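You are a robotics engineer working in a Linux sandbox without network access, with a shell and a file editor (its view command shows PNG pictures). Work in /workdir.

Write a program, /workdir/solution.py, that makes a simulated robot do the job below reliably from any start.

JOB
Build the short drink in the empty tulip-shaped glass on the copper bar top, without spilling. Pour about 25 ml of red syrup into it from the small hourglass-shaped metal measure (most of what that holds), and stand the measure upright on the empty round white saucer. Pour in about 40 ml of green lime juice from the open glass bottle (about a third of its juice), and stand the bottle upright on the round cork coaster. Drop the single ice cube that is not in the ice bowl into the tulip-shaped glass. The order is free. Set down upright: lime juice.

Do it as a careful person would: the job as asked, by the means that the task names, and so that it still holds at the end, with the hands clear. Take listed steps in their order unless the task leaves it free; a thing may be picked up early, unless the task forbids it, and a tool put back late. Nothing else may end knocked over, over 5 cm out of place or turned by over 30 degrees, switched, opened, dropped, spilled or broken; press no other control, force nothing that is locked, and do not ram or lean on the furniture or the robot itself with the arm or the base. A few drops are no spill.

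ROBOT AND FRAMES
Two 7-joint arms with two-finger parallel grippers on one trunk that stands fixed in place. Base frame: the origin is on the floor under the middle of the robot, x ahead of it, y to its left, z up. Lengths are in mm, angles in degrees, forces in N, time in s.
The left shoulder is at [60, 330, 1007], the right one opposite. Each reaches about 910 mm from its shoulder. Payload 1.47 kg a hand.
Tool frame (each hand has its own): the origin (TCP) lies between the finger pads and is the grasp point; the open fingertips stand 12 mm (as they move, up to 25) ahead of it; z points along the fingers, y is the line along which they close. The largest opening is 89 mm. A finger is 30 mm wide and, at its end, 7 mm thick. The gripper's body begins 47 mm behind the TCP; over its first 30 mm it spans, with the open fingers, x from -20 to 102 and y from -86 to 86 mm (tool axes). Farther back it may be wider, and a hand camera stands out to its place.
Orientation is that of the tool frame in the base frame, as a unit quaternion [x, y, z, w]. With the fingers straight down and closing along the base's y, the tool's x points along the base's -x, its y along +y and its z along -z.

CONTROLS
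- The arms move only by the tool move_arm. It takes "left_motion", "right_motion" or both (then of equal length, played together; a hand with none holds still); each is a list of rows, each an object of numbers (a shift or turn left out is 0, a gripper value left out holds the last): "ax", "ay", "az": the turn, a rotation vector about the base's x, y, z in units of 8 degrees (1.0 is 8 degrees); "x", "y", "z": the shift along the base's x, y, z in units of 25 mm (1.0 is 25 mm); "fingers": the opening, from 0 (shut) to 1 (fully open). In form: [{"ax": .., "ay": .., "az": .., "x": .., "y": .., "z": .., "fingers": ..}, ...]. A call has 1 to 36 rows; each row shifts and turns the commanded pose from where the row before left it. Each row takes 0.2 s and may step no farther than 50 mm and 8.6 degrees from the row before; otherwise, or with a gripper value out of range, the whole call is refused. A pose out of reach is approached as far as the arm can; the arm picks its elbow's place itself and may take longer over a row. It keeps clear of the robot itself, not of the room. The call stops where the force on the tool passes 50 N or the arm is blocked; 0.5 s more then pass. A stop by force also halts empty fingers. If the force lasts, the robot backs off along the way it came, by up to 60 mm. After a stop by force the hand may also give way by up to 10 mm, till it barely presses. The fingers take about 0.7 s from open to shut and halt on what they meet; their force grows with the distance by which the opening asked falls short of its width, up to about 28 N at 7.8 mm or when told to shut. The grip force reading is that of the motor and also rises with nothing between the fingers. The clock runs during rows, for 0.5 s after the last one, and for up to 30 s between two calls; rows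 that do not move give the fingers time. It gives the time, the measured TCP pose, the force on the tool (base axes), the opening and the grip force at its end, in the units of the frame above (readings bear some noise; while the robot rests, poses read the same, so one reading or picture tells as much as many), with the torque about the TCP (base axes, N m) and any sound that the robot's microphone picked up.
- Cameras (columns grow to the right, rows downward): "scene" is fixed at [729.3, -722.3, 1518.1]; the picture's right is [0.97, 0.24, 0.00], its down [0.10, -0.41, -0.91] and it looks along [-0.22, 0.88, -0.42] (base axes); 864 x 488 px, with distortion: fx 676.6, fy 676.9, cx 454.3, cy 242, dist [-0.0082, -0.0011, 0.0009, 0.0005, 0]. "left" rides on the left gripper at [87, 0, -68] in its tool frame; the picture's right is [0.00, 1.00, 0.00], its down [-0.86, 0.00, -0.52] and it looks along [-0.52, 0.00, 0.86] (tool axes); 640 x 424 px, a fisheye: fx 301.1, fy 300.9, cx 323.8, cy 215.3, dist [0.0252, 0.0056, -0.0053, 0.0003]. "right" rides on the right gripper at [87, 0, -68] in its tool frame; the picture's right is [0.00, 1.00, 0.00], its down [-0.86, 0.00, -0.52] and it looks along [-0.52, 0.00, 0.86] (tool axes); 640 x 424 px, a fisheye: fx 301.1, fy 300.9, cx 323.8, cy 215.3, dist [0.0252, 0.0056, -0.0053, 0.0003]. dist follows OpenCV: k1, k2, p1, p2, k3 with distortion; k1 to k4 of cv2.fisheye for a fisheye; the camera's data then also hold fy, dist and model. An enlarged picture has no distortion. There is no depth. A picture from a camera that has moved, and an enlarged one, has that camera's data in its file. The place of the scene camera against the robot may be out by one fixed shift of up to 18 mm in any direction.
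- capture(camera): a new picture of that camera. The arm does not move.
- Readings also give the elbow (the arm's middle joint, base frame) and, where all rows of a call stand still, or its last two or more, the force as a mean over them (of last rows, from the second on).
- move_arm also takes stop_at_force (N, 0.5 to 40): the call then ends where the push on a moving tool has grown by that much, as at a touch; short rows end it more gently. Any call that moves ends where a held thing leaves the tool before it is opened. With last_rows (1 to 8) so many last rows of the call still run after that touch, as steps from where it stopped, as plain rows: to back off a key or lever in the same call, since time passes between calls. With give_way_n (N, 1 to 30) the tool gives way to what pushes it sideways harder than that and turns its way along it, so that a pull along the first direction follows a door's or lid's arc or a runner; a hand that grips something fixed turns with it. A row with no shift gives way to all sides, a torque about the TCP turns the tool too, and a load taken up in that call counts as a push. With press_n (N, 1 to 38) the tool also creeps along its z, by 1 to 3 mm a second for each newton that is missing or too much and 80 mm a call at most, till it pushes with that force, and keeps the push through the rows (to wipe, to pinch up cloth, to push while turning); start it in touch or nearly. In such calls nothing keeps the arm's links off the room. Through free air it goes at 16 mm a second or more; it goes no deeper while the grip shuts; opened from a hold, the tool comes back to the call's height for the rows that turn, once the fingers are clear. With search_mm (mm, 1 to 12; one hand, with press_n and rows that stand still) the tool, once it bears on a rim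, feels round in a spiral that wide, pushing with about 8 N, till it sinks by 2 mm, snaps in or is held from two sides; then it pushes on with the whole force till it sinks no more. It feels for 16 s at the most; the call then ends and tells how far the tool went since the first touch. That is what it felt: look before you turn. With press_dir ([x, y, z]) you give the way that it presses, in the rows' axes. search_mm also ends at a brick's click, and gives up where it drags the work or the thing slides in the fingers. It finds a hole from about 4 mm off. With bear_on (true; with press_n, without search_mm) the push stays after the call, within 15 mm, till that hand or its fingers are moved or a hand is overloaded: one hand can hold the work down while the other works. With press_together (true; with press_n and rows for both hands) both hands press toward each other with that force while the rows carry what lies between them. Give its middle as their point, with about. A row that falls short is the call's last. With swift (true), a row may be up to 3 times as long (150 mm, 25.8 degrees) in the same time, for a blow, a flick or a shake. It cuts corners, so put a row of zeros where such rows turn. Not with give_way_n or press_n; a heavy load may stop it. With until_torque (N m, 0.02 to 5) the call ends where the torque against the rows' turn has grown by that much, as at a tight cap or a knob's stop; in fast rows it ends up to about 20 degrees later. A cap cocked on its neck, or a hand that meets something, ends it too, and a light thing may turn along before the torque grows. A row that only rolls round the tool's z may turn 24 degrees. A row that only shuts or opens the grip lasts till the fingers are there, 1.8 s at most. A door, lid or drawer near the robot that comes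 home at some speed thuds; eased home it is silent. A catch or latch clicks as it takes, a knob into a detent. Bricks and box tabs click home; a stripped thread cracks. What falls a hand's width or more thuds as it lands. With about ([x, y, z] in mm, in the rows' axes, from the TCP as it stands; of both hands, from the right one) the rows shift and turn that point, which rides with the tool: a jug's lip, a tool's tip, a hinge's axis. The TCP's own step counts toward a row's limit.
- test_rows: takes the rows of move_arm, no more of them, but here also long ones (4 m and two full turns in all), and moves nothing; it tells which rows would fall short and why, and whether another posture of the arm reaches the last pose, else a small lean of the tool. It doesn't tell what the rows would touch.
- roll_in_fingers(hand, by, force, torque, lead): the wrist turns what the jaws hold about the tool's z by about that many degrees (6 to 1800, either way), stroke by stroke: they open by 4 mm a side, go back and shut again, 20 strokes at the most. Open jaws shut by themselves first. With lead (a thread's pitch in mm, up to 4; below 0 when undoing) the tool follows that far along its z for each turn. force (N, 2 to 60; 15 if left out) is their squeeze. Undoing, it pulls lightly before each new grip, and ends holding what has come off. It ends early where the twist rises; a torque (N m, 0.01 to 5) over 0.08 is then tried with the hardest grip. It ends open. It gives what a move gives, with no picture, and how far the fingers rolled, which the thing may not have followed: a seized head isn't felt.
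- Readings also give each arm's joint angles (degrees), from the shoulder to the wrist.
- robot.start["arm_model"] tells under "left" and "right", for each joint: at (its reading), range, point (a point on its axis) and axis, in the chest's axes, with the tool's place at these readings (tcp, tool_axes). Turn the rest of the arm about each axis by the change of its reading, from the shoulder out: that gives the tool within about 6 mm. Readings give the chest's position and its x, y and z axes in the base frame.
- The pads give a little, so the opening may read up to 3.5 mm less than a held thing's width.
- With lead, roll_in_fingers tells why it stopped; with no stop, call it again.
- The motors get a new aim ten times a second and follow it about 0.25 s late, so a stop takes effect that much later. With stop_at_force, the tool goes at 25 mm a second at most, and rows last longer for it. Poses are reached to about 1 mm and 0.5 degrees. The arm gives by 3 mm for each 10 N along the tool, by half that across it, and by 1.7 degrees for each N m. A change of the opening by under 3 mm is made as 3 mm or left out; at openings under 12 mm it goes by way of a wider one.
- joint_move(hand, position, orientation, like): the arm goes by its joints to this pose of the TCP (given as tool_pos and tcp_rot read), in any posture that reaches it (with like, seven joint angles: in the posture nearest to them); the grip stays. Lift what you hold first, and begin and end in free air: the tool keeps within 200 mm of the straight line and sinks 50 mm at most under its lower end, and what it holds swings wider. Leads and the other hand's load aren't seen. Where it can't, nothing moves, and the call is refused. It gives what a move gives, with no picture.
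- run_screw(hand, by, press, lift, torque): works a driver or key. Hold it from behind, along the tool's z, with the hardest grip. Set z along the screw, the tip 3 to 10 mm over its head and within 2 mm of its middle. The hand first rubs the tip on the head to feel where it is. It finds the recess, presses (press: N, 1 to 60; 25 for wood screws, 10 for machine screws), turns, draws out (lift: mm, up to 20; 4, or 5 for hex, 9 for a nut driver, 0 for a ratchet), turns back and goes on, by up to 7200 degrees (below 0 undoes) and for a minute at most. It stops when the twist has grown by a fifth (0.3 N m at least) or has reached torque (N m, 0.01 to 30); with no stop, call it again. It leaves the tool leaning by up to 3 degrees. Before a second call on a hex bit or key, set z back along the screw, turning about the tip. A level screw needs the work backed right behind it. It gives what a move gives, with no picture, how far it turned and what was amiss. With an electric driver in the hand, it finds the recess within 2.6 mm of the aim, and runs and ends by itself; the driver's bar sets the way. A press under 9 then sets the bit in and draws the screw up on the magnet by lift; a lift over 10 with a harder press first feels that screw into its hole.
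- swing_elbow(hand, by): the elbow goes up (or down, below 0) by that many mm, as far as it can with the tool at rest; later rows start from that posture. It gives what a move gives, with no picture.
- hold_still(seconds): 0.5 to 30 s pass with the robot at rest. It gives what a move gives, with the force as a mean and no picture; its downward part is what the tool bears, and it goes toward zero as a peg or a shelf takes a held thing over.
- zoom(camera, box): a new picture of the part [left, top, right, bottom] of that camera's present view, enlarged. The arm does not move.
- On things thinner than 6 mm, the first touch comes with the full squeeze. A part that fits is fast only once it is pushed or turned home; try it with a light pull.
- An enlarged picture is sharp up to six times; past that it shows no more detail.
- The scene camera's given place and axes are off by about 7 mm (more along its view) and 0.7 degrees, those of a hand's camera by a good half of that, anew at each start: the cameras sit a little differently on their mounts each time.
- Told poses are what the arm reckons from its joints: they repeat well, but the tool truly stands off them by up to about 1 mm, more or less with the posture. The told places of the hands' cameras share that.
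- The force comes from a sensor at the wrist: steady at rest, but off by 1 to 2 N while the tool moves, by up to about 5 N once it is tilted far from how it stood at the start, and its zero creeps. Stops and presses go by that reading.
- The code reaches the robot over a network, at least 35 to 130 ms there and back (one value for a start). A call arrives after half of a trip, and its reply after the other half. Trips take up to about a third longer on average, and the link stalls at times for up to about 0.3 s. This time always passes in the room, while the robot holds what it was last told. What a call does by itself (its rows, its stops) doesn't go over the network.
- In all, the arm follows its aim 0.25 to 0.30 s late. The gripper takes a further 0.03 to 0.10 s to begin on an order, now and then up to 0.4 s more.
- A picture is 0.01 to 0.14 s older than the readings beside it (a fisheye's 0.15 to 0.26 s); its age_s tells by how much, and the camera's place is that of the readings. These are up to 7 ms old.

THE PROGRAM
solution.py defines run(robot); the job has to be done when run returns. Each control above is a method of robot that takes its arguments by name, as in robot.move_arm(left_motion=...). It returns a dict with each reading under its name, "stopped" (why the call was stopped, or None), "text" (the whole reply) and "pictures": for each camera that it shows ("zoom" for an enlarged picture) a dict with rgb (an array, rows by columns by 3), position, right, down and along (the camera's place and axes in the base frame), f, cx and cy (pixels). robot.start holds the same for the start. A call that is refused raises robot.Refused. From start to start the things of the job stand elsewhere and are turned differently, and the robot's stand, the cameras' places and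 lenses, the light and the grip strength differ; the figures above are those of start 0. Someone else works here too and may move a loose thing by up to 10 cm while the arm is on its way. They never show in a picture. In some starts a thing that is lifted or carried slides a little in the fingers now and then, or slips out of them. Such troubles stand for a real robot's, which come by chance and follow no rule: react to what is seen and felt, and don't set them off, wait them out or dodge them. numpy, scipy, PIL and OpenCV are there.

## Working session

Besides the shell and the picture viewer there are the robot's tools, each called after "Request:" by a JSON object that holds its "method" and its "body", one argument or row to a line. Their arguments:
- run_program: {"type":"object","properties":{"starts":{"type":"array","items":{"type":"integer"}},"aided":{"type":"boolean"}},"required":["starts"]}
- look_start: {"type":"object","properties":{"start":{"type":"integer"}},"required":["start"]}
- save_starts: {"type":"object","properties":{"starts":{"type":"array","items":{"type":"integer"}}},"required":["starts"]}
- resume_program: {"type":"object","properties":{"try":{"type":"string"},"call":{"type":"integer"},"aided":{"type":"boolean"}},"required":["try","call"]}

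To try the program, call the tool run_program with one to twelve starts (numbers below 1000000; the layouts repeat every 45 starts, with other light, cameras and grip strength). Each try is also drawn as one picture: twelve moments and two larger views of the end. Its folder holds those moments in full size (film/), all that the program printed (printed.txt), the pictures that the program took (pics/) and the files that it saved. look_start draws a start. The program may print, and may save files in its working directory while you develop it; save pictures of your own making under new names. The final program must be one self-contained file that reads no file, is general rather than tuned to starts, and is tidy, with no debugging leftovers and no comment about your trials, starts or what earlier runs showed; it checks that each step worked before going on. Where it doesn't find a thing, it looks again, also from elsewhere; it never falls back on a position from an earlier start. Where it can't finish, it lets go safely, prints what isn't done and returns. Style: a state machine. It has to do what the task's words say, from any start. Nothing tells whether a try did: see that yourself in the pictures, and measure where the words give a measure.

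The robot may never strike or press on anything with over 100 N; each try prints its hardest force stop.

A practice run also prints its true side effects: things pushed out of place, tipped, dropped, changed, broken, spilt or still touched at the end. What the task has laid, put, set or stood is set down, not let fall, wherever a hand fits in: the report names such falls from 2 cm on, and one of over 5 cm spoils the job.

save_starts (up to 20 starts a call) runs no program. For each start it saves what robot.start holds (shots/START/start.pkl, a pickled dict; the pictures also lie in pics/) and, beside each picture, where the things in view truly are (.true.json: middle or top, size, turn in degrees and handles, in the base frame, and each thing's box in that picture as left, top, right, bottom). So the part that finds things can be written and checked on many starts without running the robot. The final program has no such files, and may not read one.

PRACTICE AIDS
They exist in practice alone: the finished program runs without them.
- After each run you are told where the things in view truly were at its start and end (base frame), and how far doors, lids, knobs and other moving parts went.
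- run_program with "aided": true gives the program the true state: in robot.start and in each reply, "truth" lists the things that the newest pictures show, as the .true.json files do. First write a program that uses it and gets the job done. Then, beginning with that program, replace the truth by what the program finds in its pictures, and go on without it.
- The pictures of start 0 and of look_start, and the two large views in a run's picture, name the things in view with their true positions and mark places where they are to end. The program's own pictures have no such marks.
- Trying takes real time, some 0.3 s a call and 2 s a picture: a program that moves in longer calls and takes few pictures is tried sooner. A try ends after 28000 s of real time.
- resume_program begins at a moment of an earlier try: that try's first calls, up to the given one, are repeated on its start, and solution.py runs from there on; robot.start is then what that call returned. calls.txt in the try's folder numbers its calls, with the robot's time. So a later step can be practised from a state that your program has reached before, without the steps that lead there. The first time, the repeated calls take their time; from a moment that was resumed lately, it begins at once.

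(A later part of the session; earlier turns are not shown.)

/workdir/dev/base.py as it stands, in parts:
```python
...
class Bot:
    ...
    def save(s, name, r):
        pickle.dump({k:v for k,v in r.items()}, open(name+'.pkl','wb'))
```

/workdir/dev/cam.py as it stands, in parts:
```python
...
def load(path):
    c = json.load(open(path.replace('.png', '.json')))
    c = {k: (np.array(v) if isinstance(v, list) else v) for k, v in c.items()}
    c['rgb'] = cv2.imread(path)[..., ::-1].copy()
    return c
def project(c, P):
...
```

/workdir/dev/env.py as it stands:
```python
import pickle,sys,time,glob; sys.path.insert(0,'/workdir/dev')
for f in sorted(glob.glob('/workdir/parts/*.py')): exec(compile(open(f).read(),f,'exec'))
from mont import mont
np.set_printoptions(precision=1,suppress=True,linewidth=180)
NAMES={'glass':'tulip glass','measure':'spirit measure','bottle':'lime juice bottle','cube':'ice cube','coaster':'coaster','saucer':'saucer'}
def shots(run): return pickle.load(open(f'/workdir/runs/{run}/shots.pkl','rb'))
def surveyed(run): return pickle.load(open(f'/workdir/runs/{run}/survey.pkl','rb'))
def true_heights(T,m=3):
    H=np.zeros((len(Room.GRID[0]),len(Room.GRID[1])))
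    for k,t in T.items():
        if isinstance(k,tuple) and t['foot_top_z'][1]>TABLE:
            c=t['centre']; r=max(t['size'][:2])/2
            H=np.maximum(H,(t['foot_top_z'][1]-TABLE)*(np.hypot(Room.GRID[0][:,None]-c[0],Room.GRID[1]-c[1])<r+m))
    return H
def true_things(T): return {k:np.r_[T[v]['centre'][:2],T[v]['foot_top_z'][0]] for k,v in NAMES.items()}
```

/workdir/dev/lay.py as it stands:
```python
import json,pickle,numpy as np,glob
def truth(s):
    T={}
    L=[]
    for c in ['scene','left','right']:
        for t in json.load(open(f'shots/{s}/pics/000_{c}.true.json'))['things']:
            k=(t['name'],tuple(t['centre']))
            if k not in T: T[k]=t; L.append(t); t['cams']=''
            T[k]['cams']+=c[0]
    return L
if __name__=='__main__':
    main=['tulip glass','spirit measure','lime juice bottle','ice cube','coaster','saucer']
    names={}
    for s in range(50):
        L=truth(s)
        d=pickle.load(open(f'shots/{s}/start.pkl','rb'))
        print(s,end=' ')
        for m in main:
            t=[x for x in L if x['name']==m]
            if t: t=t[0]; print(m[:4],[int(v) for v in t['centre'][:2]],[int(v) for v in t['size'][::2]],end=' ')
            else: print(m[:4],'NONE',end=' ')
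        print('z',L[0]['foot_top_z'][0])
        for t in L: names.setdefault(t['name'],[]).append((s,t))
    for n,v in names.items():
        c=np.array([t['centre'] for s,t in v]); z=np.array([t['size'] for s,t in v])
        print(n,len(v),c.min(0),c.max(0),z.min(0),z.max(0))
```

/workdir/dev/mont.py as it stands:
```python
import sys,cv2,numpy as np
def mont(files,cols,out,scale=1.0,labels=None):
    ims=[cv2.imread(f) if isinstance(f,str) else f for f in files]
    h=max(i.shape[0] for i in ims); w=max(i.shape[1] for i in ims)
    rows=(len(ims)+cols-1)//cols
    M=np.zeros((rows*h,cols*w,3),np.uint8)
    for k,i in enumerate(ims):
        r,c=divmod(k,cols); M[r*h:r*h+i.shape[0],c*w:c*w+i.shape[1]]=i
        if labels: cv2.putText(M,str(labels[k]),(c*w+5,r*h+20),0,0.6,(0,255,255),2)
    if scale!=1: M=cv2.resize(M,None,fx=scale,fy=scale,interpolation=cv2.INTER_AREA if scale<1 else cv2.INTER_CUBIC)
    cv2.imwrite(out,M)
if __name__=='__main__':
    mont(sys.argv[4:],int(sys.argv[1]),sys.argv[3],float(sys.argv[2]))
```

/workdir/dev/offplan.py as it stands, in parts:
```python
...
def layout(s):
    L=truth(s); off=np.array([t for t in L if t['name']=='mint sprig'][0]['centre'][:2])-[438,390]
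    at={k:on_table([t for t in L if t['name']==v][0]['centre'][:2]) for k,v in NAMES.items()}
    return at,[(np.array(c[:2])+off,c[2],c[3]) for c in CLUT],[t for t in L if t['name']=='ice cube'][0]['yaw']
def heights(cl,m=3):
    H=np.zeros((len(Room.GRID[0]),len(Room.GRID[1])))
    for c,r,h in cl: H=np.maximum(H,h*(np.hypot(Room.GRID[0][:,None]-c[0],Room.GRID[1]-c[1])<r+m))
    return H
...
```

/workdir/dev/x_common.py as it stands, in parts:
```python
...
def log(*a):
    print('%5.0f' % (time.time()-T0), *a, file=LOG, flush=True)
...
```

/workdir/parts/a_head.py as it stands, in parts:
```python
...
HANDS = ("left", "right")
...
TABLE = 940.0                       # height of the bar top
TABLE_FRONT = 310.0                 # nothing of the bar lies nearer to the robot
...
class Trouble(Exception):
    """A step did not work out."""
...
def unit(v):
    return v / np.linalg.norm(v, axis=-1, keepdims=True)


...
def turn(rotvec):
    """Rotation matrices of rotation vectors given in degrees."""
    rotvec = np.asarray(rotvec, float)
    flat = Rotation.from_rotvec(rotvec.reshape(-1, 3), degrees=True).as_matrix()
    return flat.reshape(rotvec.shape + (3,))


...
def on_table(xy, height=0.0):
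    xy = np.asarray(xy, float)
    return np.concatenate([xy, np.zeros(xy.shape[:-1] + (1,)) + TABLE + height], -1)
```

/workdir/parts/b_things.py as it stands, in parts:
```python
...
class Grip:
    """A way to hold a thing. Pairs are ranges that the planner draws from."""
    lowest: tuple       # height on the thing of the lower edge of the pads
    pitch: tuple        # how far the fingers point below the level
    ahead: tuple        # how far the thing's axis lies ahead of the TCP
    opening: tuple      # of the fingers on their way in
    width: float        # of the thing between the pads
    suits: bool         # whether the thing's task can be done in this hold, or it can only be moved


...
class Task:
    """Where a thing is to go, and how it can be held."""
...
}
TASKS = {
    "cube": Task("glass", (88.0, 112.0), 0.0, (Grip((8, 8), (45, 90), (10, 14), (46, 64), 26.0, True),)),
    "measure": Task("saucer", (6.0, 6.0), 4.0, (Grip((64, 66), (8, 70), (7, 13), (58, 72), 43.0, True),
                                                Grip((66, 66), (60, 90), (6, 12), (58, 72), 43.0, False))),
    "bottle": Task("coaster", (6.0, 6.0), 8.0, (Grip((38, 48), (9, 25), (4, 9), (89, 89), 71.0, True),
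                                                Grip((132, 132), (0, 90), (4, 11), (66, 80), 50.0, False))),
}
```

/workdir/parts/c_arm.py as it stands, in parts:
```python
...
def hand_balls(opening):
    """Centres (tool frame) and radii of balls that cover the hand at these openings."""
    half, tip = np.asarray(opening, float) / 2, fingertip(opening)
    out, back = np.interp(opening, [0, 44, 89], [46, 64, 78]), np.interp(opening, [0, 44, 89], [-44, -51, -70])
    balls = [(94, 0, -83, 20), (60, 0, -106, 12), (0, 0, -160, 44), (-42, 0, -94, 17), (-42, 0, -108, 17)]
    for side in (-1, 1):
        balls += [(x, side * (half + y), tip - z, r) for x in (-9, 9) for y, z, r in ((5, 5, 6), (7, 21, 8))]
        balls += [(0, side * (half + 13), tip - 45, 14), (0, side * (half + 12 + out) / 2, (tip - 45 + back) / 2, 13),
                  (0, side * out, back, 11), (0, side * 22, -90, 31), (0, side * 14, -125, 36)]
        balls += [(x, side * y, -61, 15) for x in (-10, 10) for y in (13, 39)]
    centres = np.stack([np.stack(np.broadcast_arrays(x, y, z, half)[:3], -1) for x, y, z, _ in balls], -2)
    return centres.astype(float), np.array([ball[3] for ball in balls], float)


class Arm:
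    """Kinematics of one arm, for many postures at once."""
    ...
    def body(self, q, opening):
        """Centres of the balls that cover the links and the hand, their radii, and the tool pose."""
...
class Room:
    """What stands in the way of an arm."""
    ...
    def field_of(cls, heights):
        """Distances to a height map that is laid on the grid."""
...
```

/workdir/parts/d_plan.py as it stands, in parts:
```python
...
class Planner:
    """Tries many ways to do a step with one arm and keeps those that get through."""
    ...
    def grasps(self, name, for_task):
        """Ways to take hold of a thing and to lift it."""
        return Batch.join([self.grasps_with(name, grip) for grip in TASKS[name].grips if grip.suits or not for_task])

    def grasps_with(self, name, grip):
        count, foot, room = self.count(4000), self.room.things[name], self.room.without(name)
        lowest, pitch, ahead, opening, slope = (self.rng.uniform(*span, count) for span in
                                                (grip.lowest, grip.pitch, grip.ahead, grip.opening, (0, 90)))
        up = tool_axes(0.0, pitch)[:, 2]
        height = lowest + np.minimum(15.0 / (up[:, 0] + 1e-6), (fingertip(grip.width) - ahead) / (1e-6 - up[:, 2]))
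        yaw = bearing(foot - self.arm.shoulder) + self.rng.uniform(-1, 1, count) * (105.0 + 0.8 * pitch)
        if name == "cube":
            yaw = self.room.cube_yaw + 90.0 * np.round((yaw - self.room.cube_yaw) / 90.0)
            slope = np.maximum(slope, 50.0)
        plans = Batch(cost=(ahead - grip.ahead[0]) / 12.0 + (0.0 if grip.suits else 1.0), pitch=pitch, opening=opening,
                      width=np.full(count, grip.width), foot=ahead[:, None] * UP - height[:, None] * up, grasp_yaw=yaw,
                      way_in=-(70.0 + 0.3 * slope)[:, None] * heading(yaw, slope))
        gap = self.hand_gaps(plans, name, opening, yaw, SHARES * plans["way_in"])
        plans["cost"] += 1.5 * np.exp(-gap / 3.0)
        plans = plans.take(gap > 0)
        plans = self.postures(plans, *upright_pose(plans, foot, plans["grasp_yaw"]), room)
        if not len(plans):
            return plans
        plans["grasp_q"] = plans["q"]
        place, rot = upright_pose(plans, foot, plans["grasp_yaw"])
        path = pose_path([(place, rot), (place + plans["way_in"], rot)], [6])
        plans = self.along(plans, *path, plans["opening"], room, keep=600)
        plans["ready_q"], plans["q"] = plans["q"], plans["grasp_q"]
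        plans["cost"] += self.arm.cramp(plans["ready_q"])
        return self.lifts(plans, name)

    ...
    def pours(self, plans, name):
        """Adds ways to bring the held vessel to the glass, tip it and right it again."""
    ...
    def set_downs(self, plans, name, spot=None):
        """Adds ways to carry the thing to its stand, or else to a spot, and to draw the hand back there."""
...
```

```bash
cd /workdir; export OMP_NUM_THREADS=1 OPENBLAS_NUM_THREADS=1; sleep 45; sort -n /tmp/o0.txt /tmp/o1.txt | tail -6; cat > /tmp/v.py <<'EOF'
import sys; sys.argv=['x']
exec(open('dev/offplan.py').read().split("if __name__")[0])
rng=np.random.default_rng(0); d=pickle.load(open(f'shots/0/start.pkl','rb'))
arms={h:Arm(d['arm_model'][h],np.array(d['chest position']),rng) for h in HANDS}
for s in (32,9):
    at,cl,cy=layout(s); room=Room(Room.field_of(heights(cl)),at,cy); print(s,{k:v[:2].tolist() for k,v in at.items()},cl[0][0]-[438,390])
    for n in TASKS:
        for h in HANDS:
            P=Planner(arms[h],room); g=P.grasps(n,n!='cube'); p=P.pours(g,n) if n!='cube' else g; e=P.set_downs(p,n); g2=P.grasps(n,False)
            print('  ',n,h,len(g),len(p),len(e),'any',len(g2),len(P.set_downs(g2,n)))
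EOF
python3 /tmp/v.py
```

```text
39 mLP>S w43 p38 c4.4 | bLP>S w71 p13 c4.3 | cR>S w26 p50 c3.6 h96 24s
40 mLP>S w43 p33 c4.6 | bLP>S w71 p20 c3.8 | cR>S w26 p66 c3.8 h102 23s
41 mLP>S w43 p19 c4.3 | bLP>S w71 p24 c6.9 | cR>S w26 p48 c3.7 h95 24s
42 mLP>S w43 p36 c4.9 | bRP>S w71 p14 c4.0 | cR>S w26 p46 c3.5 h95 23s
43 mLP>S w43 p57 c7.0 | bRP>S w71 p17 c4.6 | cL>S w26 p47 c3.4 h96 20s
44 mLP>S w43 p57 c5.0 | bLP>S w71 p20 c6.1 | cL>S w26 p81 c4.1 h108 21s
32 {'glass': [774.0, -52.0], 'measure': [661.0, 313.0], 'bottle': [614.0, 119.0], 'cube': [536.0, 224.0], 'coaster': [736.0, 84.0], 'saucer': [947.0, 213.0]} [150. -50.]
   cube left 600 600 7 any 600 3
   cube right 359 359 40 any 366 40
   measure left 0 0 0 any 0 0
   measure right 0 0 0 any 0 0
   bottle left 598 61 40 any 1200 40
   bottle right 599 32 40 any 1178 40
9 {'glass': [735.0, -1.0], 'measure': [568.0, -54.0], 'bottle': [595.0, 191.0], 'cube': [537.0, -120.0], 'coaster': [871.0, -16.0], 'saucer': [919.0, 179.0]} [150. -50.]
   cube left 324 324 40 any 334 40
   cube right 600 600 40 any 600 40
   measure left 598 3 0 any 1200 0
   measure right 599 1 0 any 1199 0
   bottle left 518 47 0 any 1092 11
   bottle right 324 10 0 any 888 36
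```

```bash
cd /workdir; ls shots/32/pics; python3 - <<'EOF'
import sys; sys.path.insert(0,'dev')
from mont import mont
from cam import *
from lay import truth
for t in truth(32):
    if abs(t['centre'][0]-661)<200 and abs(t['centre'][1]-313)<220: print(t['name'],t['centre'],t['size'],t['foot_top_z'])
c=load('shots/32/pics/000_scene.png'); u,v=project(c,[661,313,1000]).astype(int)
a=cv2.resize(c['rgb'][max(v-90,0):v+90,u-120:u+120,::-1],None,fx=3.3,fy=3.3,interpolation=cv2.INTER_CUBIC)
mont([a,cv2.imread('shots/32/pics/000_left.png')],2,'view/a.png')
EOF
```

```text
000_left.json
000_left.png
000_left.true.json
000_right.json
000_right.png
000_right.true.json
000_scene.json
000_scene.png
000_scene.true.json
spirit measure [661.0, 313.0, 984.0] [44.0, 42.0, 88.0] [940.0, 1028.0]
lime juice bottle [614.0, 119.0, 1025.0] [71.0, 71.0, 169.0] [940.0, 1109.0]
ice cube [536.0, 224.0, 952.0] [26.0, 26.0, 25.0] [940.0, 965.0]
mint sprig [588.0, 340.0, 1106.0] [101.0, 91.0, 58.0] [1074.0, 1137.0]
```

View /workdir/view/a.png

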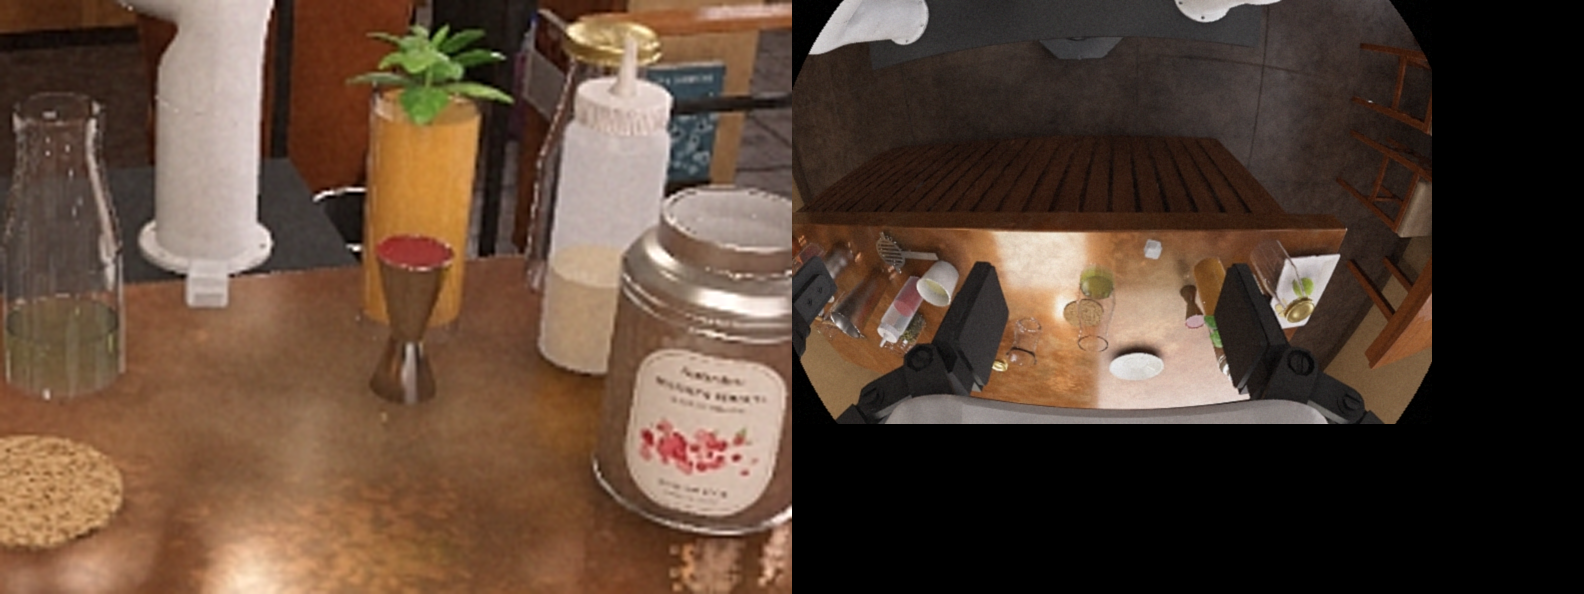

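```bash
cd /workdir; python3 - <<'EOF'
p='parts/b_things.py'; s=open(p).read()
s=s.replace('''    suits: bool         # whether the thing's task can be done in this hold, or it can only be moved
''','''    cost: float         # of choosing it
    suits: bool = True  # whether the thing's task can be done in this hold, or it can only be moved
''')
a=s.index('TASKS = {')
s=s[:a]+'''TASKS = {
    "cube": Task("glass", (88.0, 112.0), 0.0, (Grip((8, 8), (45, 90), (10, 14), (46, 64), 26.0, 0.0),)),
    "measure": Task("saucer", (6.0, 6.0), 4.0, (Grip((64, 66), (8, 70), (7, 13), (58, 72), 43.0, 0.0),
                                                Grip((18.5, 18.5), (22, 40), (5, 12), (40, 66), 27.0, 6.0),
                                                Grip((66, 66), (60, 90), (6, 12), (58, 72), 43.0, 1.0, False))),
    "bottle": Task("coaster", (6.0, 6.0), 8.0, (Grip((38, 48), (9, 25), (4, 9), (89, 89), 71.0, 0.0),
                                                Grip((132, 132), (0, 90), (4, 11), (66, 80), 50.0, 1.0, False))),
}
'''
open(p,'w').write(s)
p='parts/d_plan.py'; s=open(p).read()
s=s.replace("(0.0 if grip.suits else 1.0), pitch","grip.cost, pitch")
open(p,'w').write(s)
EOF
export OMP_NUM_THREADS=1 OPENBLAS_NUM_THREADS=1; python3 dev/offplan.py 32 & python3 - <<'EOF'
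exec(open('/workdir/dev/env.py').read())
views,T,st=surveyed('019_start3')
print({k:(v if np.size(v)<8 else np.shape(v)) for k,v in views[2].items() if k not in('pose','joints')})
print({k:(v if np.size(v)<8 else np.shape(v)) for k,v in st['pictures']['scene'].items()})
print([ (k,v) for k,v in shots('019_start3')[-1].items() if k in ('model','dist','f','fy','cx','cy','tag')])
z=[s for s in shots('019_start3') if s['tag'].startswith('z')][0]; print({k:(v if np.size(v)<8 else np.shape(v)) for k,v in z.items() if k not in('pose','joints','truth')})
mont([v['rgb'][...,::-1] for v in views],4,'view/a.png',0.7)
EOF
wait
```

```text
{'position': array([ 337.6,  477.7, 1380.1]), 'right': array([ 0.4, -0.9, -0. ]), 'down': array([-0.9, -0.4, -0.3]), 'along': array([ 0.3,  0.1, -1. ]), 'f': 301.1, 'cx': 323.8, 'cy': 215.3, 'fy': 300.9, 'dist': array([ 0.,  0., -0.,  0.]), 'model': 'fisheye', 'age_s': 0.203, 'rgb': (424, 640, 3), 'hand': 'left'}
{'position': array([ 944.8, -956. , 1672.9]), 'right': array([0.9, 0.4, 0. ]), 'down': array([ 0.2, -0.4, -0.9]), 'along': array([-0.3,  0.8, -0.4]), 'f': 676.6, 'cx': 454.3, 'cy': 242.0, 'fy': 676.9, 'dist': array([-0., -0.,  0.,  0.,  0.]), 'model': 'radial', 'age_s': 0.026, 'rgb': (488, 864, 3)}
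[('f', 301.1), ('cx', 323.8), ('cy', 215.3), ('fy', 300.9), ('dist', array([ 0.,  0., -0.,  0.])), ('model', 'fisheye'), ('tag', 'carry stand measure')]
{'position': array([ 496.1,   85.4, 1101.6]), 'right': array([ 0.6, -0.8,  0. ]), 'down': array([-0.5, -0.4, -0.7]), 'along': array([ 0.6,  0.4, -0.7]), 'f': 712.7, 'cx': 318.2, 'cy': -6.7, 'age_s': 0.181, 'rgb': (640, 640, 3), 'tag': 'z closed bottle', 'hand': 'left', 'openings': {'left': 70.7, 'right': 88.7}}
32  52s
```

View /workdir/view/a.png

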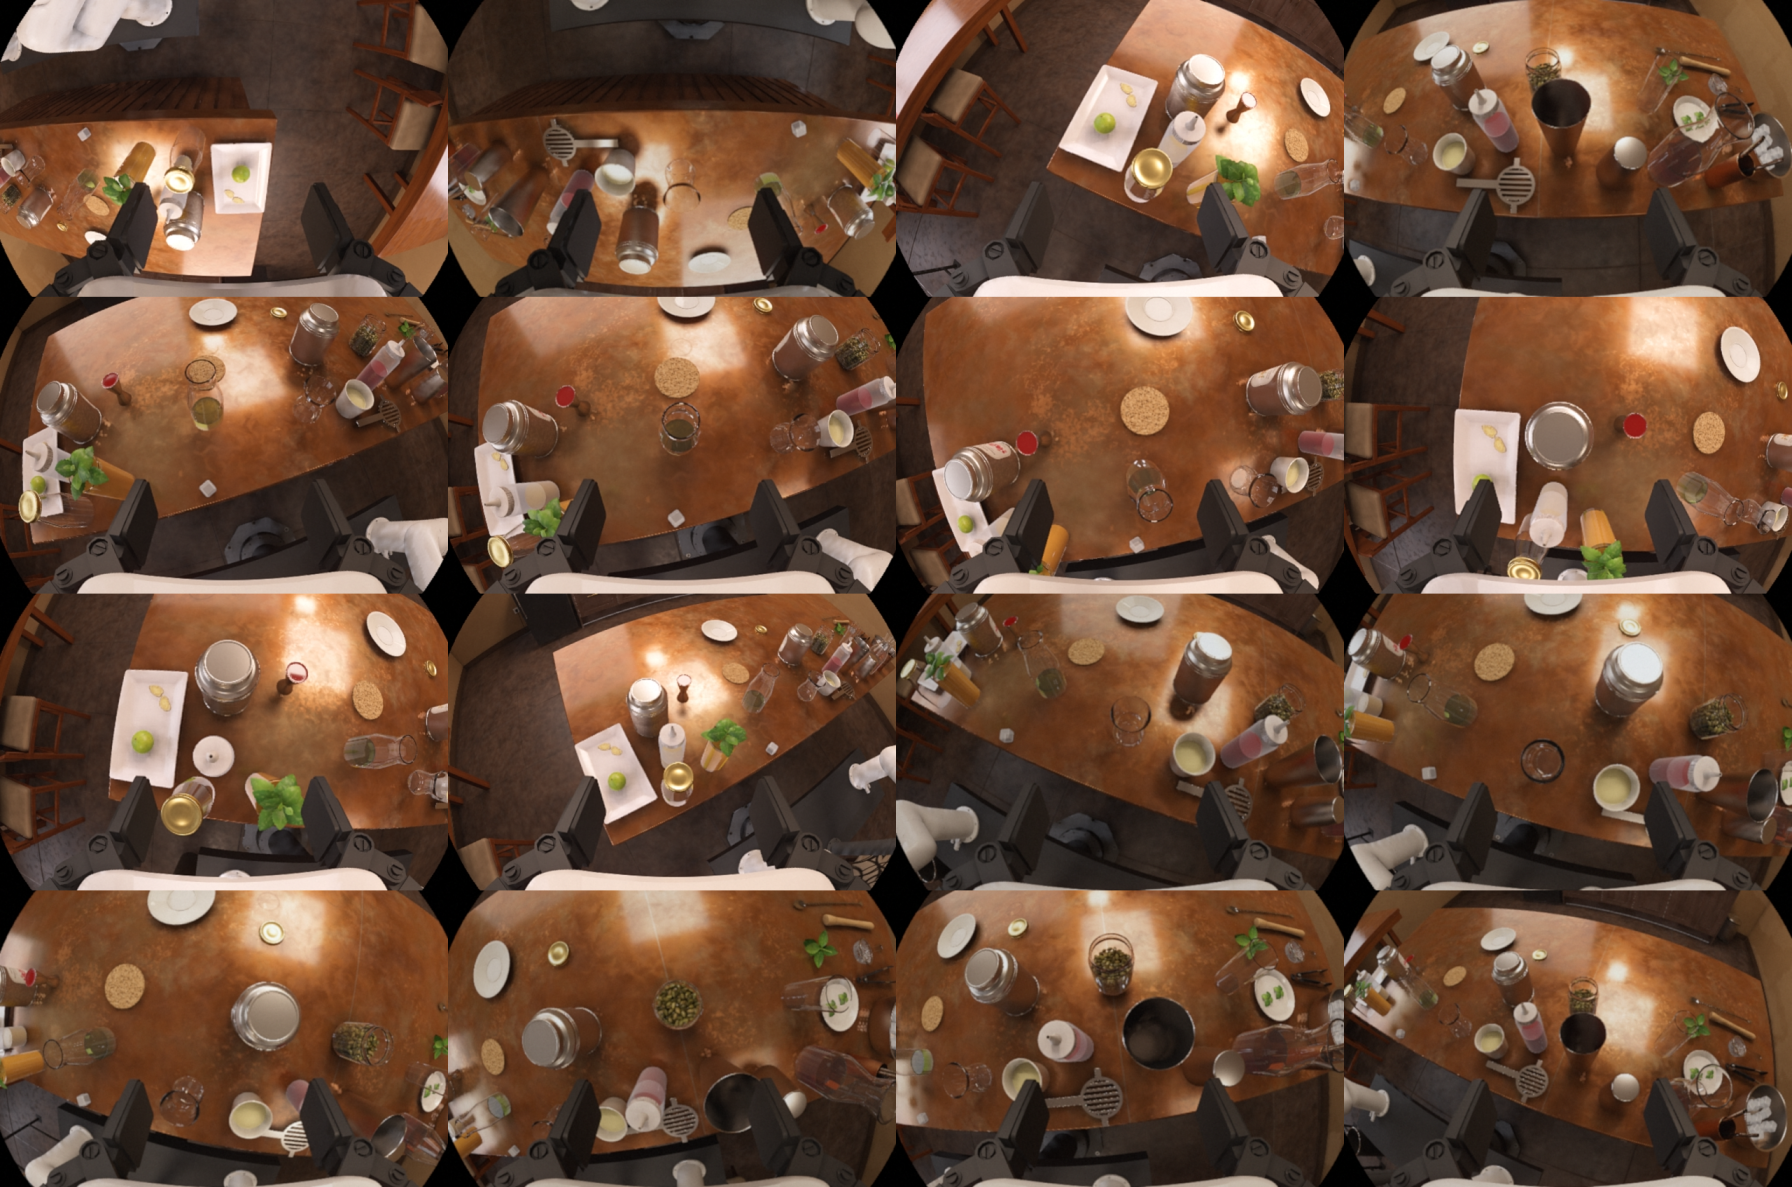

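```bash
cd /workdir; cat > parts/f_view.py <<'EOF'
# ---------------------------------------------------------------- pictures

class View:
    """A picture with the place and lens of its camera, and the parts of it that the robot hides."""

    def __init__(self, picture, camera, balls):
        self.camera, self.rgb = camera, picture["rgb"]
        self.told = np.array(picture["position"]), np.array([picture[axis] for axis in ("right", "down", "along")])
        self.position, self.axes = self.told
        self.focal = np.array([picture["f"], picture.get("fy", picture["f"])])
        self.centre = np.array([picture["cx"], picture["cy"]])
        self.fisheye = picture.get("model") == "fisheye"
        self.dist = np.array(picture.get("dist", np.zeros(5)), float)
        self.logs = np.log(self.rgb.astype(np.float32) + 12.0)
        self.balls = balls
        self.clear = self.clear_of(balls)

    def mount(self, error):
        """Corrects the told pose by a turn (degrees) and a shift, both in the camera's own axes."""
        position, axes = self.told
        self.position, self.axes = position + error[3:] @ axes, turn(error[:3]).T @ axes
        return self

    def project(self, points):
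        local = (points - self.position) @ self.axes.T
        off = np.maximum(np.hypot(local[..., 0], local[..., 1]), 1e-9)
        if self.fisheye:
            angle = np.minimum(np.arctan2(off, local[..., 2]), 1.5)
            reach = angle * np.polyval(np.r_[self.dist[3::-1], 1.0], angle * angle)
        else:
            slope = np.minimum(off / np.maximum(local[..., 2], 1e-9), 2.0)
            reach = slope * np.polyval(np.r_[self.dist[1::-1], 1.0], slope * slope)
        return local[..., :2] * (reach / off)[..., None] * self.focal + self.centre

    def rays(self, pixels):
        """Directions of pixels in the camera's own axes."""
        flat = (pixels - self.centre) / self.focal
        angle = reach = np.maximum(np.linalg.norm(flat, axis=-1, keepdims=True), 1e-9)
        for _ in range(5 * self.fisheye):
            angle = reach / np.polyval(np.r_[self.dist[3::-1], 1.0], angle * angle)
        angle = angle if self.fisheye else np.arctan(reach)
        return np.concatenate([flat * np.sin(angle) / reach, np.cos(angle)], -1)

    def on_plane(self, rays, height=0.0):
        rays = rays @ self.axes
        return self.position + rays * (TABLE + height - self.position[2]) / rays[..., 2:]

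    def clear_of(self, balls):
        """1 where the picture shows the room, 0 where one of these balls or the edge of the lens hides it."""
        rows, columns = self.rgb.shape[:2]
        rays = self.rays(np.stack(np.meshgrid(np.arange(0.5, columns, 2), np.arange(0.5, rows, 2)), -1))
        local = (balls[:, :3] - self.position) @ self.axes.T
        away = np.linalg.norm(local, axis=1)
        outside = away > balls[:, 3] + 5.0
        limits = np.sqrt(1 - (balls[outside, 3] / away[outside]) ** 2)
        clear = (rays @ unit(local[outside]).T < limits).all(-1) & (rays[..., 2] > np.cos(np.radians(58.0)))
        return cv2.resize(clear.astype(np.float32), (columns, rows))

    def sample(self, image, points):
        """Values of an image of this view at points in the room; 0 outside of it."""
        pixels = self.project(points).astype(np.float32)
        return cv2.remap(image, pixels.reshape(len(pixels), -1, 2), None, cv2.INTER_LINEAR).reshape(
            points.shape[:-1] + image.shape[2:])


def blur(image, sigma):
    return cv2.GaussianBlur(image, (0, 0), sigma)


def plane_grid(low, high, cell):
    """Points on the bar top; x grows with the row and y with the column."""
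    return on_table(np.stack(np.meshgrid(*(np.arange(a, b, cell) for a, b in zip(low, high)), indexing="ij"), -1))


def mount_errors(views):
    """How each hand camera sits off its told pose, from the pattern of the bar top seen from many places."""
    cell, half, reach = 1.5, 16, 10
    grid = plane_grid((TABLE_FRONT, -650.0), (1050.0, 650.0), cell)
    errors, sizes = np.zeros((2, 6)), np.array([0.4, 0.4, 0.4, 4.0, 4.0, 4.0])
    for _ in range(2):
        patterns, merits, sightings = [], [], []
        for view in views:
            view.mount(errors[HANDS.index(view.camera)])
            grey = view.sample(view.logs.mean(-1), grid)
            pattern = blur(grey, 1.0) - blur(grey, 4.0)
            patterns.append(pattern / np.sqrt(blur(pattern ** 2, 5.0) + 1e-5))
            whole = cv2.erode(view.sample(view.clear, grid), np.ones((2 * half + 1, 2 * half + 1))) > 0.99
            merits.append(whole * unit(view.position - grid)[..., 2])
        margin = half + reach
        for row, column in itertools.product(*(range(margin, size - margin, 24) for size in grid.shape[:2])):
            merit = np.array([merit[row, column] for merit in merits])
            first, *others = np.argsort(-merit)[:max((merit > 0.62).sum(), 1)]
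            patch = patterns[first][row - half:row + half + 1, column - half:column + half + 1]
            for other in others:
                window = patterns[other][row - margin:row + margin + 1, column - margin:column + margin + 1]
                match, shift = peak(cv2.matchTemplate(window, patch, cv2.TM_CCOEFF_NORMED))
                if match > 0.5:
                    spot = grid[row, column]
                    sightings += [(first, spot), (other, spot + np.r_[cell * (shift - reach), 0.0])]
        if len(sightings) < 60:
            raise Trouble("the bar top shows too little pattern")
        index, spots = (np.array(part) for part in zip(*sightings))
        rays = {i: (spots[index == i] - view.position) @ view.axes.T for i, view in enumerate(views)}

        def misfit(x):
            for i, view in enumerate(views):
                spots[index == i] = view.mount(x.reshape(2, 6)[HANDS.index(view.camera)]).on_plane(rays[i])
            return np.r_[(spots[::2] - spots[1::2])[:, :2].ravel(), (x.reshape(2, 6) / sizes).ravel()]

        for scale in (3.0, 0.7):
            fit = optimize.least_squares(misfit, errors.ravel(), loss="cauchy", f_scale=scale)
            errors = fit.x.reshape(2, 6)
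        if DEBUG: r = np.linalg.norm(fit.fun[:-12].reshape(-1, 2), axis=1); print(len(r), np.percentile(r, [25, 50, 75]), np.round(errors, 2).tolist())
    return dict(zip(HANDS, errors))


def peak(scores):
    """The highest score and its place, to a fraction of a cell."""
    index = np.array(np.unravel_index(np.argmax(scores), scores.shape))
    top, place = scores[tuple(index)], index.astype(float)
    for axis, step in enumerate(np.eye(scores.ndim, dtype=int)):
        if 0 < index[axis] < scores.shape[axis] - 1:
            before, after = scores[tuple(index - step)], scores[tuple(index + step)]
            place[axis] += (after - before) / (4 * top - 2 * before - 2 * after + 1e-9)
    return float(top), place
DEBUG = False
EOF
cat >> dev/env.py <<'EOF'
_ARMS={}
def arms_of(st):
    if not _ARMS: _ARMS.update({h:Arm(st['arm_model'][h],np.array(st['chest position']),np.random.default_rng(0)) for h in HANDS})
    return _ARMS
def to_view(s,arms):
    balls=[]
    for h in HANDS:
        c,r,_,_=arms[h].body(s['joints'][h],s.get('openings',{}).get(h,89.))
        if h==s['hand']:
            p,R=s['pose']; hb,hr=hand_balls(s.get('openings',{}).get(h,89.)); c[len(Arm.LINKS):]=p+hb@R.T
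            keep=np.ones(len(r),bool); keep[len(Arm.LINKS):len(Arm.LINKS)+2]=False; c,r=c[keep],r[keep]
        balls.append(np.c_[c,r+2])
    return View(s,s['hand'],np.concatenate(balls))
def load_views(run):
    views,T,st=surveyed(run); arms=arms_of(st)
    return [to_view(s,arms) for s in views],T,st
EOF
cat > /tmp/v.py <<'EOF'
exec(open('/workdir/dev/env.py').read()); DEBUG=True
for run in ['019_start2','019_start3','019_start4','019_start5']:
    t=time.time(); V,T,st=load_views(run); t1=time.time(); E=mount_errors(V); print(run,t1-t,time.time()-t1)
mont([(v.rgb[...,::-1]*(0.4+0.6*v.clear[...,None])+[0,0,80]*(1-v.clear[...,None])).astype(np.uint8) for v in V[4:8]],2,'view/a.png',0.9)
EOF
export OMP_NUM_THREADS=1 OPENBLAS_NUM_THREADS=1; python3 /tmp/v.py
```

```text
1858 [1.  2.3 4.6] [[-0.7, -0.13, 0.26, 3.32, -3.98, -7.88], [-0.29, 0.12, -0.07, -2.03, 1.2, -5.32]]
1898 [1.1 2.4 4.8] [[-0.72, -0.11, 0.25, 3.09, -4.25, -8.1], [-0.27, 0.11, -0.1, -1.97, 1.12, -5.33]]
019_start2 1.3479876518249512 5.718459129333496
2022 [1.  2.  4.1] [[-0.12, 0.22, -0.14, -1.04, 3.27, -3.74], [0.32, 0.58, 0.35, -1.16, 2.17, -2.46]]
2054 [1.1 2.  4.2] [[-0.14, 0.22, -0.15, -1.14, 3.1, -3.84], [0.31, 0.59, 0.34, -1.28, 2.11, -2.6]]
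019_start3 0.35191988945007324 5.873802661895752
1689 [1.  1.9 4.2] [[-0.54, -0.3, -0.1, 0.78, -4.18, 8.67], [-0.48, 0.33, 0.17, 0.15, -2.0, 0.21]]
1779 [1.1 2.  5. ] [[-0.55, -0.32, -0.1, 1.05, -4.23, 8.74], [-0.46, 0.32, 0.17, 0.6, -1.62, 0.19]]
019_start4 0.35181665420532227 5.7633302211761475
1785 [0.8 1.7 5.9] [[-0.63, -0.05, 0.06, 3.06, 3.44, -2.55], [-0.55, -0.09, 0.11, -0.22, -3.59, -6.74]]
1830 [0.8 1.7 6.3] [[-0.66, -0.03, 0.06, 2.87, 3.25, -2.48], [-0.54, -0.1, 0.09, -0.25, -3.57, -6.81]]
019_start5 0.3398725986480713 5.498711109161377
```

View /workdir/view/a.png

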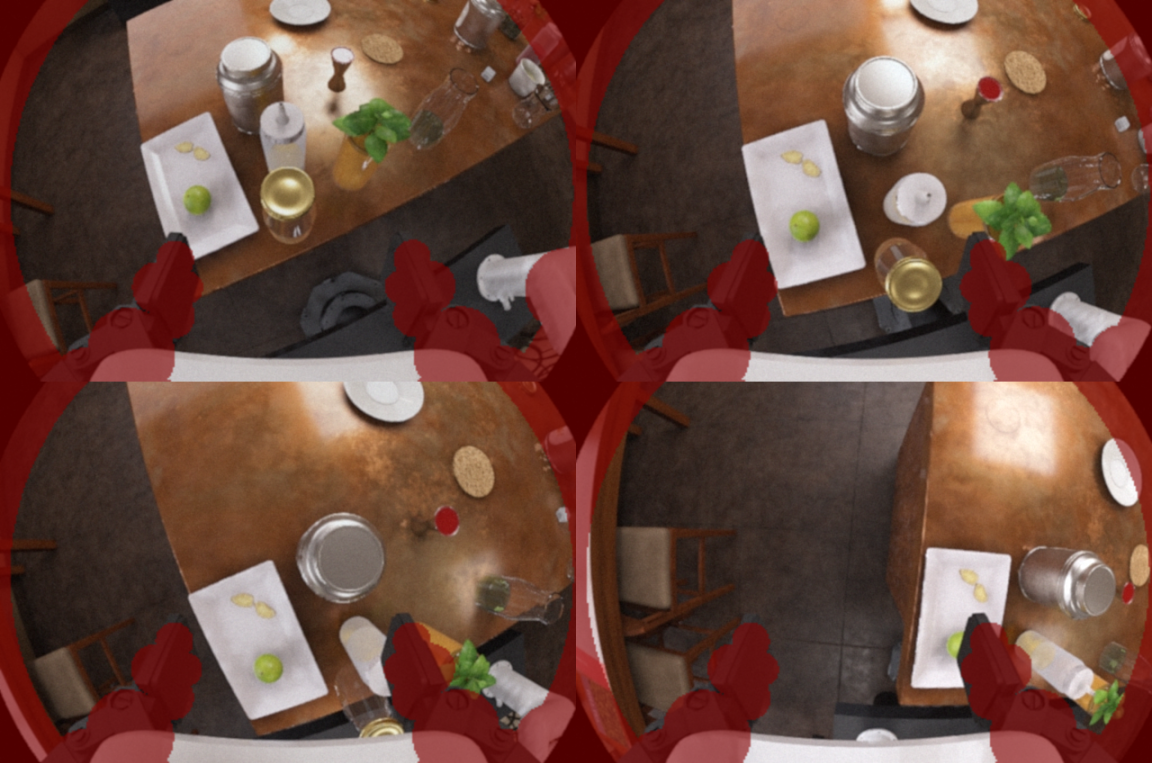

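```bash
cd /workdir; python3 - <<'EOF'
p='parts/f_view.py'; s=open(p).read()
s=s.replace('''        return cv2.resize(clear.astype''','''        if self.camera in HANDS:
            clear &= rays[..., 1] < 0.6 * rays[..., 2]      # the body of the gripper
        return cv2.resize(clear.astype''')
open(p,'w').write(s)
p='parts/c_arm.py'; s=open(p).read()
s=s.replace("balls += [(x, side * y, -61, 15) for x in (-10, 10) for y in (13, 39)]","balls += [(x, side * y, z, 15) for x in (-10, 10) for y, z in ((13, -61), (39, -56))]")
open(p,'w').write(s)
EOF
cat >> dev/env.py <<'EOF'
import os
def calibrated(run):
    V,T,st=load_views(run); f=f'/workdir/runs/{run}/mount.pkl'
    if not os.path.exists(f): pickle.dump(mount_errors(V),open(f,'wb'))
    E=pickle.load(open(f,'rb'))
    return [v.mount(E[v.camera]) for v in V],T,st,E
EOF
cat > /tmp/v.py <<'EOF'
exec(open('/workdir/dev/env.py').read())
V,T,st,E=calibrated('019_start3')
def plan_edges(view,cell=1.5,reach=720):
    n=view.position[:2]; grid=plane_grid(n-reach,n+reach,cell)
    I=blur(view.sample(view.logs,grid),0.7); ok=cv2.erode(view.sample(view.clear,grid),np.ones((5,5)))>0.99
    gx,gy=cv2.Sobel(I,-1,0,1,scale=1/8),cv2.Sobel(I,-1,1,0,scale=1/8)
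    J=blur(np.stack([(gx*gx-gy*gy).mean(-1),(2*gx*gy).mean(-1),(gx*gx+gy*gy).mean(-1)],-1),0.9)
    e=J[...,:2]/(J[...,2:]+0.7*blur(J[...,2],4.)[...,None]+0.012**2)
    return np.dstack([e*ok[...,None],ok]).astype(np.float32),grid[0,0,:2],cell
t=time.time(); P=[plan_edges(v) for v in V]; print(time.time()-t)
low,cell,shape=np.array([300.,-700]),2.,(400,700)
def sweep(z):
    S=np.zeros(shape+(3,),np.float32)
    for v,(e,o,c) in zip(V,P):
        k=(v.position[2]-TABLE)/(v.position[2]-TABLE-z); off=(v.position[:2]+(low-v.position[:2])*k-o)/c
        S+=cv2.warpAffine(e,np.array([[k*cell/c,0,off[1]],[0,k*cell/c,off[0]]]),shape[::-1],flags=cv2.INTER_LINEAR|cv2.WARP_INVERSE_MAP)
    return S
t=time.time(); Z=np.arange(0,262,4.); S=np.array([sweep(z) for z in Z]); print(time.time()-t)
C=np.hypot(S[...,0],S[...,1])/(S[...,2]+2)
hi=C[5:].max(0); zi=Z[5:][C[5:].argmax(0)]
col=cv2.applyColorMap((zi/260*255).astype(np.uint8),cv2.COLORMAP_JET)*np.clip((hi-0.2)/0.25,0,1)[...,None]
a=col.astype(np.uint8)[::-1,::-1]; b=cv2.cvtColor(np.clip(C[27]*600,0,255).astype(np.uint8),cv2.COLOR_GRAY2BGR)[::-1,::-1]
mont([a[30:],b[30:]],1,'view/a.png',1.9)
EOF
export OMP_NUM_THREADS=1 OPENBLAS_NUM_THREADS=1; python3 /tmp/v.py
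```

```text
4.080321550369263
2.583592653274536
```

View /workdir/view/a.png

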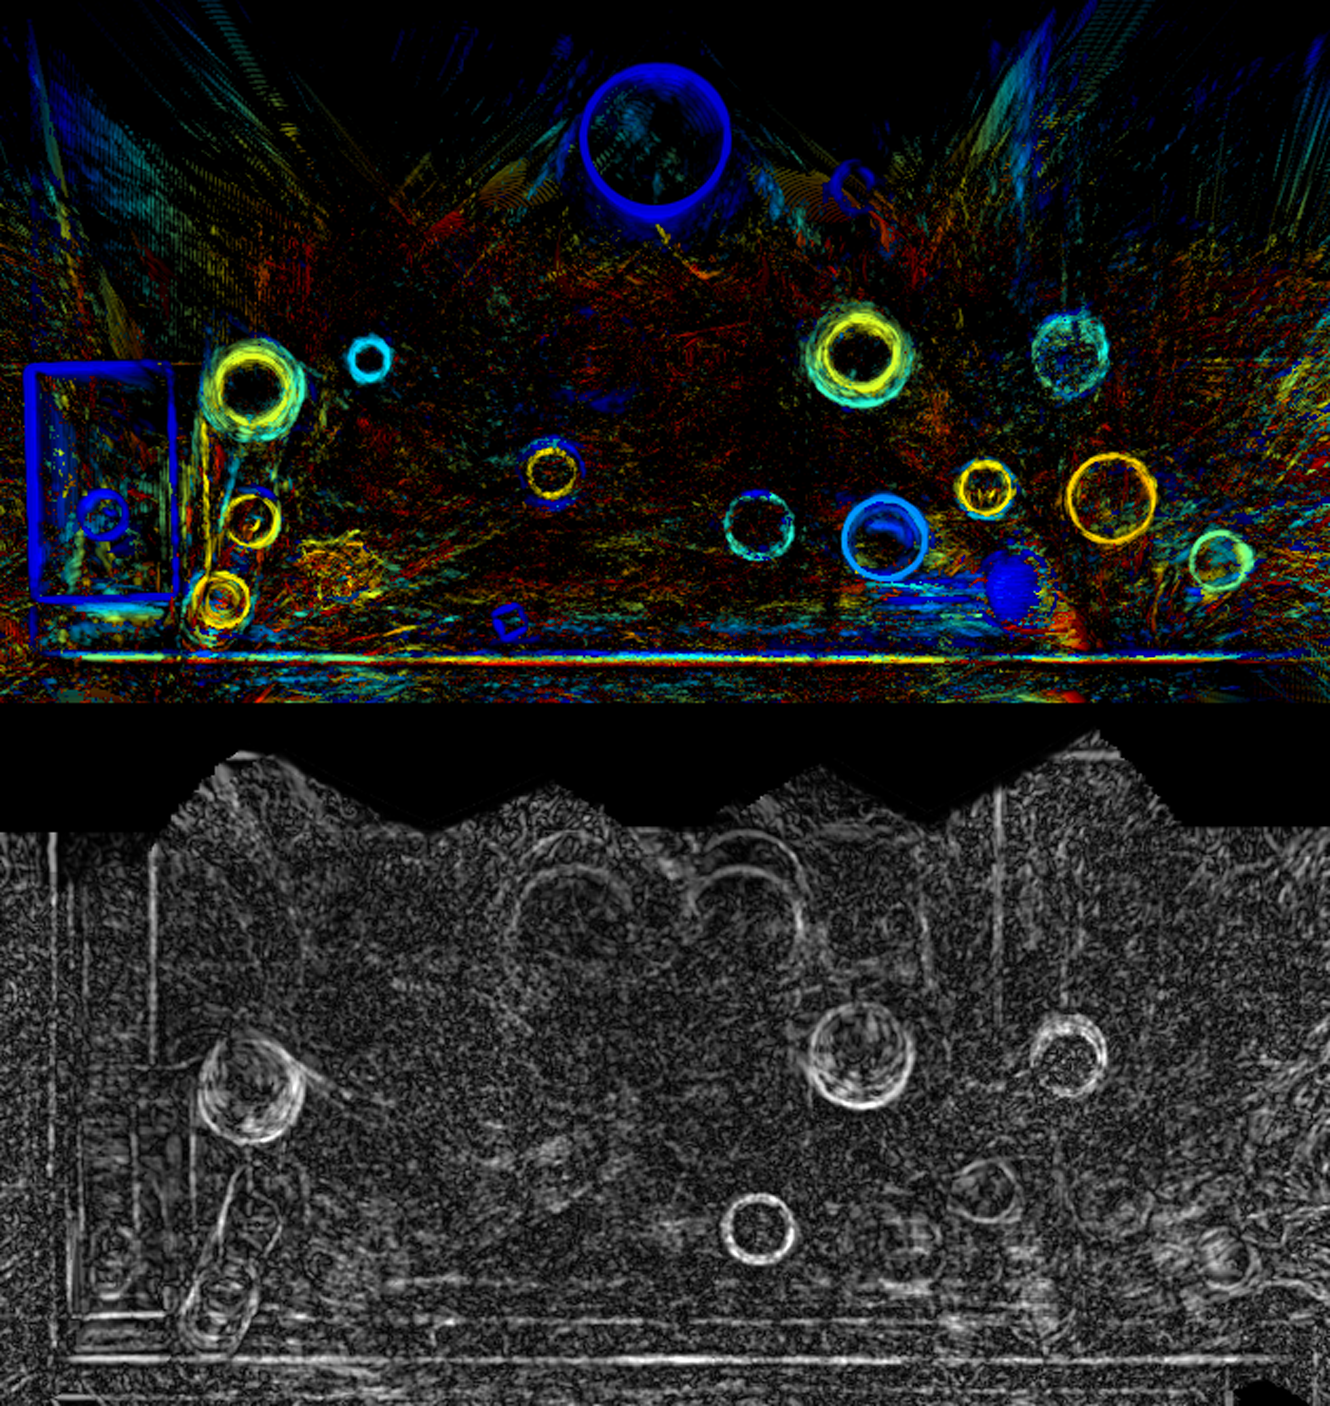

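```bash
cd /workdir; cat > /tmp/v.py <<'EOF'
exec(open('/workdir/dev/env.py').read())
V,T,st,E=calibrated(sys.argv[1])
def plan_edges(view,cell=1.5,reach=660):
    n=view.position[:2]; grid=plane_grid(n-reach,n+reach,cell)
    I=blur(view.sample(view.logs,grid),0.7); ok=cv2.erode(view.sample(view.clear,grid),np.ones((5,5)))>0.99
    gx,gy=cv2.Sobel(I,-1,0,1,scale=1/8),cv2.Sobel(I,-1,1,0,scale=1/8)
    J=blur(np.stack([(gx*gx-gy*gy).mean(-1),(2*gx*gy).mean(-1),(gx*gx+gy*gy).mean(-1)],-1),0.9)
    e=J[...,:2]/(J[...,2:]+0.7*blur(J[...,2],4.)[...,None]+0.015**2)
    return np.dstack([e*ok[...,None],ok]).astype(np.float32),grid[0,0,:2],cell
t=time.time(); P=[plan_edges(v) for v in V]; print(time.time()-t)
low,cell,shape=np.array([300.,-760]),2.,(380,760)
def mat(i,z):
    v,(e,o,c)=V[i],P[i]; k=(v.position[2]-TABLE)/(v.position[2]-TABLE-z); off=(v.position[:2]+(low-v.position[:2])*k-o)/c
    return np.array([[k*cell/c,0,off[1]],[0,k*cell/c,off[0]]])
def down(img,i,z): return cv2.warpAffine(img,mat(i,z),shape[::-1],flags=cv2.INTER_LINEAR|cv2.WARP_INVERSE_MAP)
def up(img,i,z): return cv2.warpAffine(img,mat(i,z),P[i][0].shape[1::-1],flags=cv2.INTER_LINEAR)
t=time.time(); Z=np.arange(0,262,4.); S=np.array([sum(down(P[i][0],i,z) for i in range(len(V))) for z in Z]); print(time.time()-t)
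N=S[...,2]+2; C=np.hypot(S[...,0],S[...,1])/np.sqrt(N*8)
S2=np.zeros(S.shape[:3]+(2,),np.float32)
for i in range(len(V)):
    best=np.zeros(P[i][0].shape[:2],np.float32)
    for z,c in zip(Z,C): np.maximum(best,up(c,i,z),out=best)
    img=np.dstack([P[i][0][...,:2],best])
    for z,c,s in zip(Z,C,S2):
        w=down(img,i,z); s+=w[...,:2]*(c>0.85*w[...,2])[...,None]
print(time.time()-t)
C2=np.hypot(S2[...,0],S2[...,1])/np.sqrt(N*8)
np.save('/tmp/C2.npy',C2)
out=[]
for c,lo in ((C,0.25),(C2,0.2)):
    hi=c[4:].max(0); zi=Z[4:][c[4:].argmax(0)]
    col=cv2.applyColorMap((zi/260*255).astype(np.uint8),cv2.COLORMAP_JET)*np.clip((hi-lo)/0.15,0,1)[...,None]
    out.append(col.astype(np.uint8)[::-1,::-1][30:])
mont(out,1,'view/a.png',1.8)
EOF
export OMP_NUM_THREADS=1 OPENBLAS_NUM_THREADS=1; python3 /tmp/v.py 019_start4
```

```text
3.268101453781128
2.6253678798675537
10.056889533996582
```

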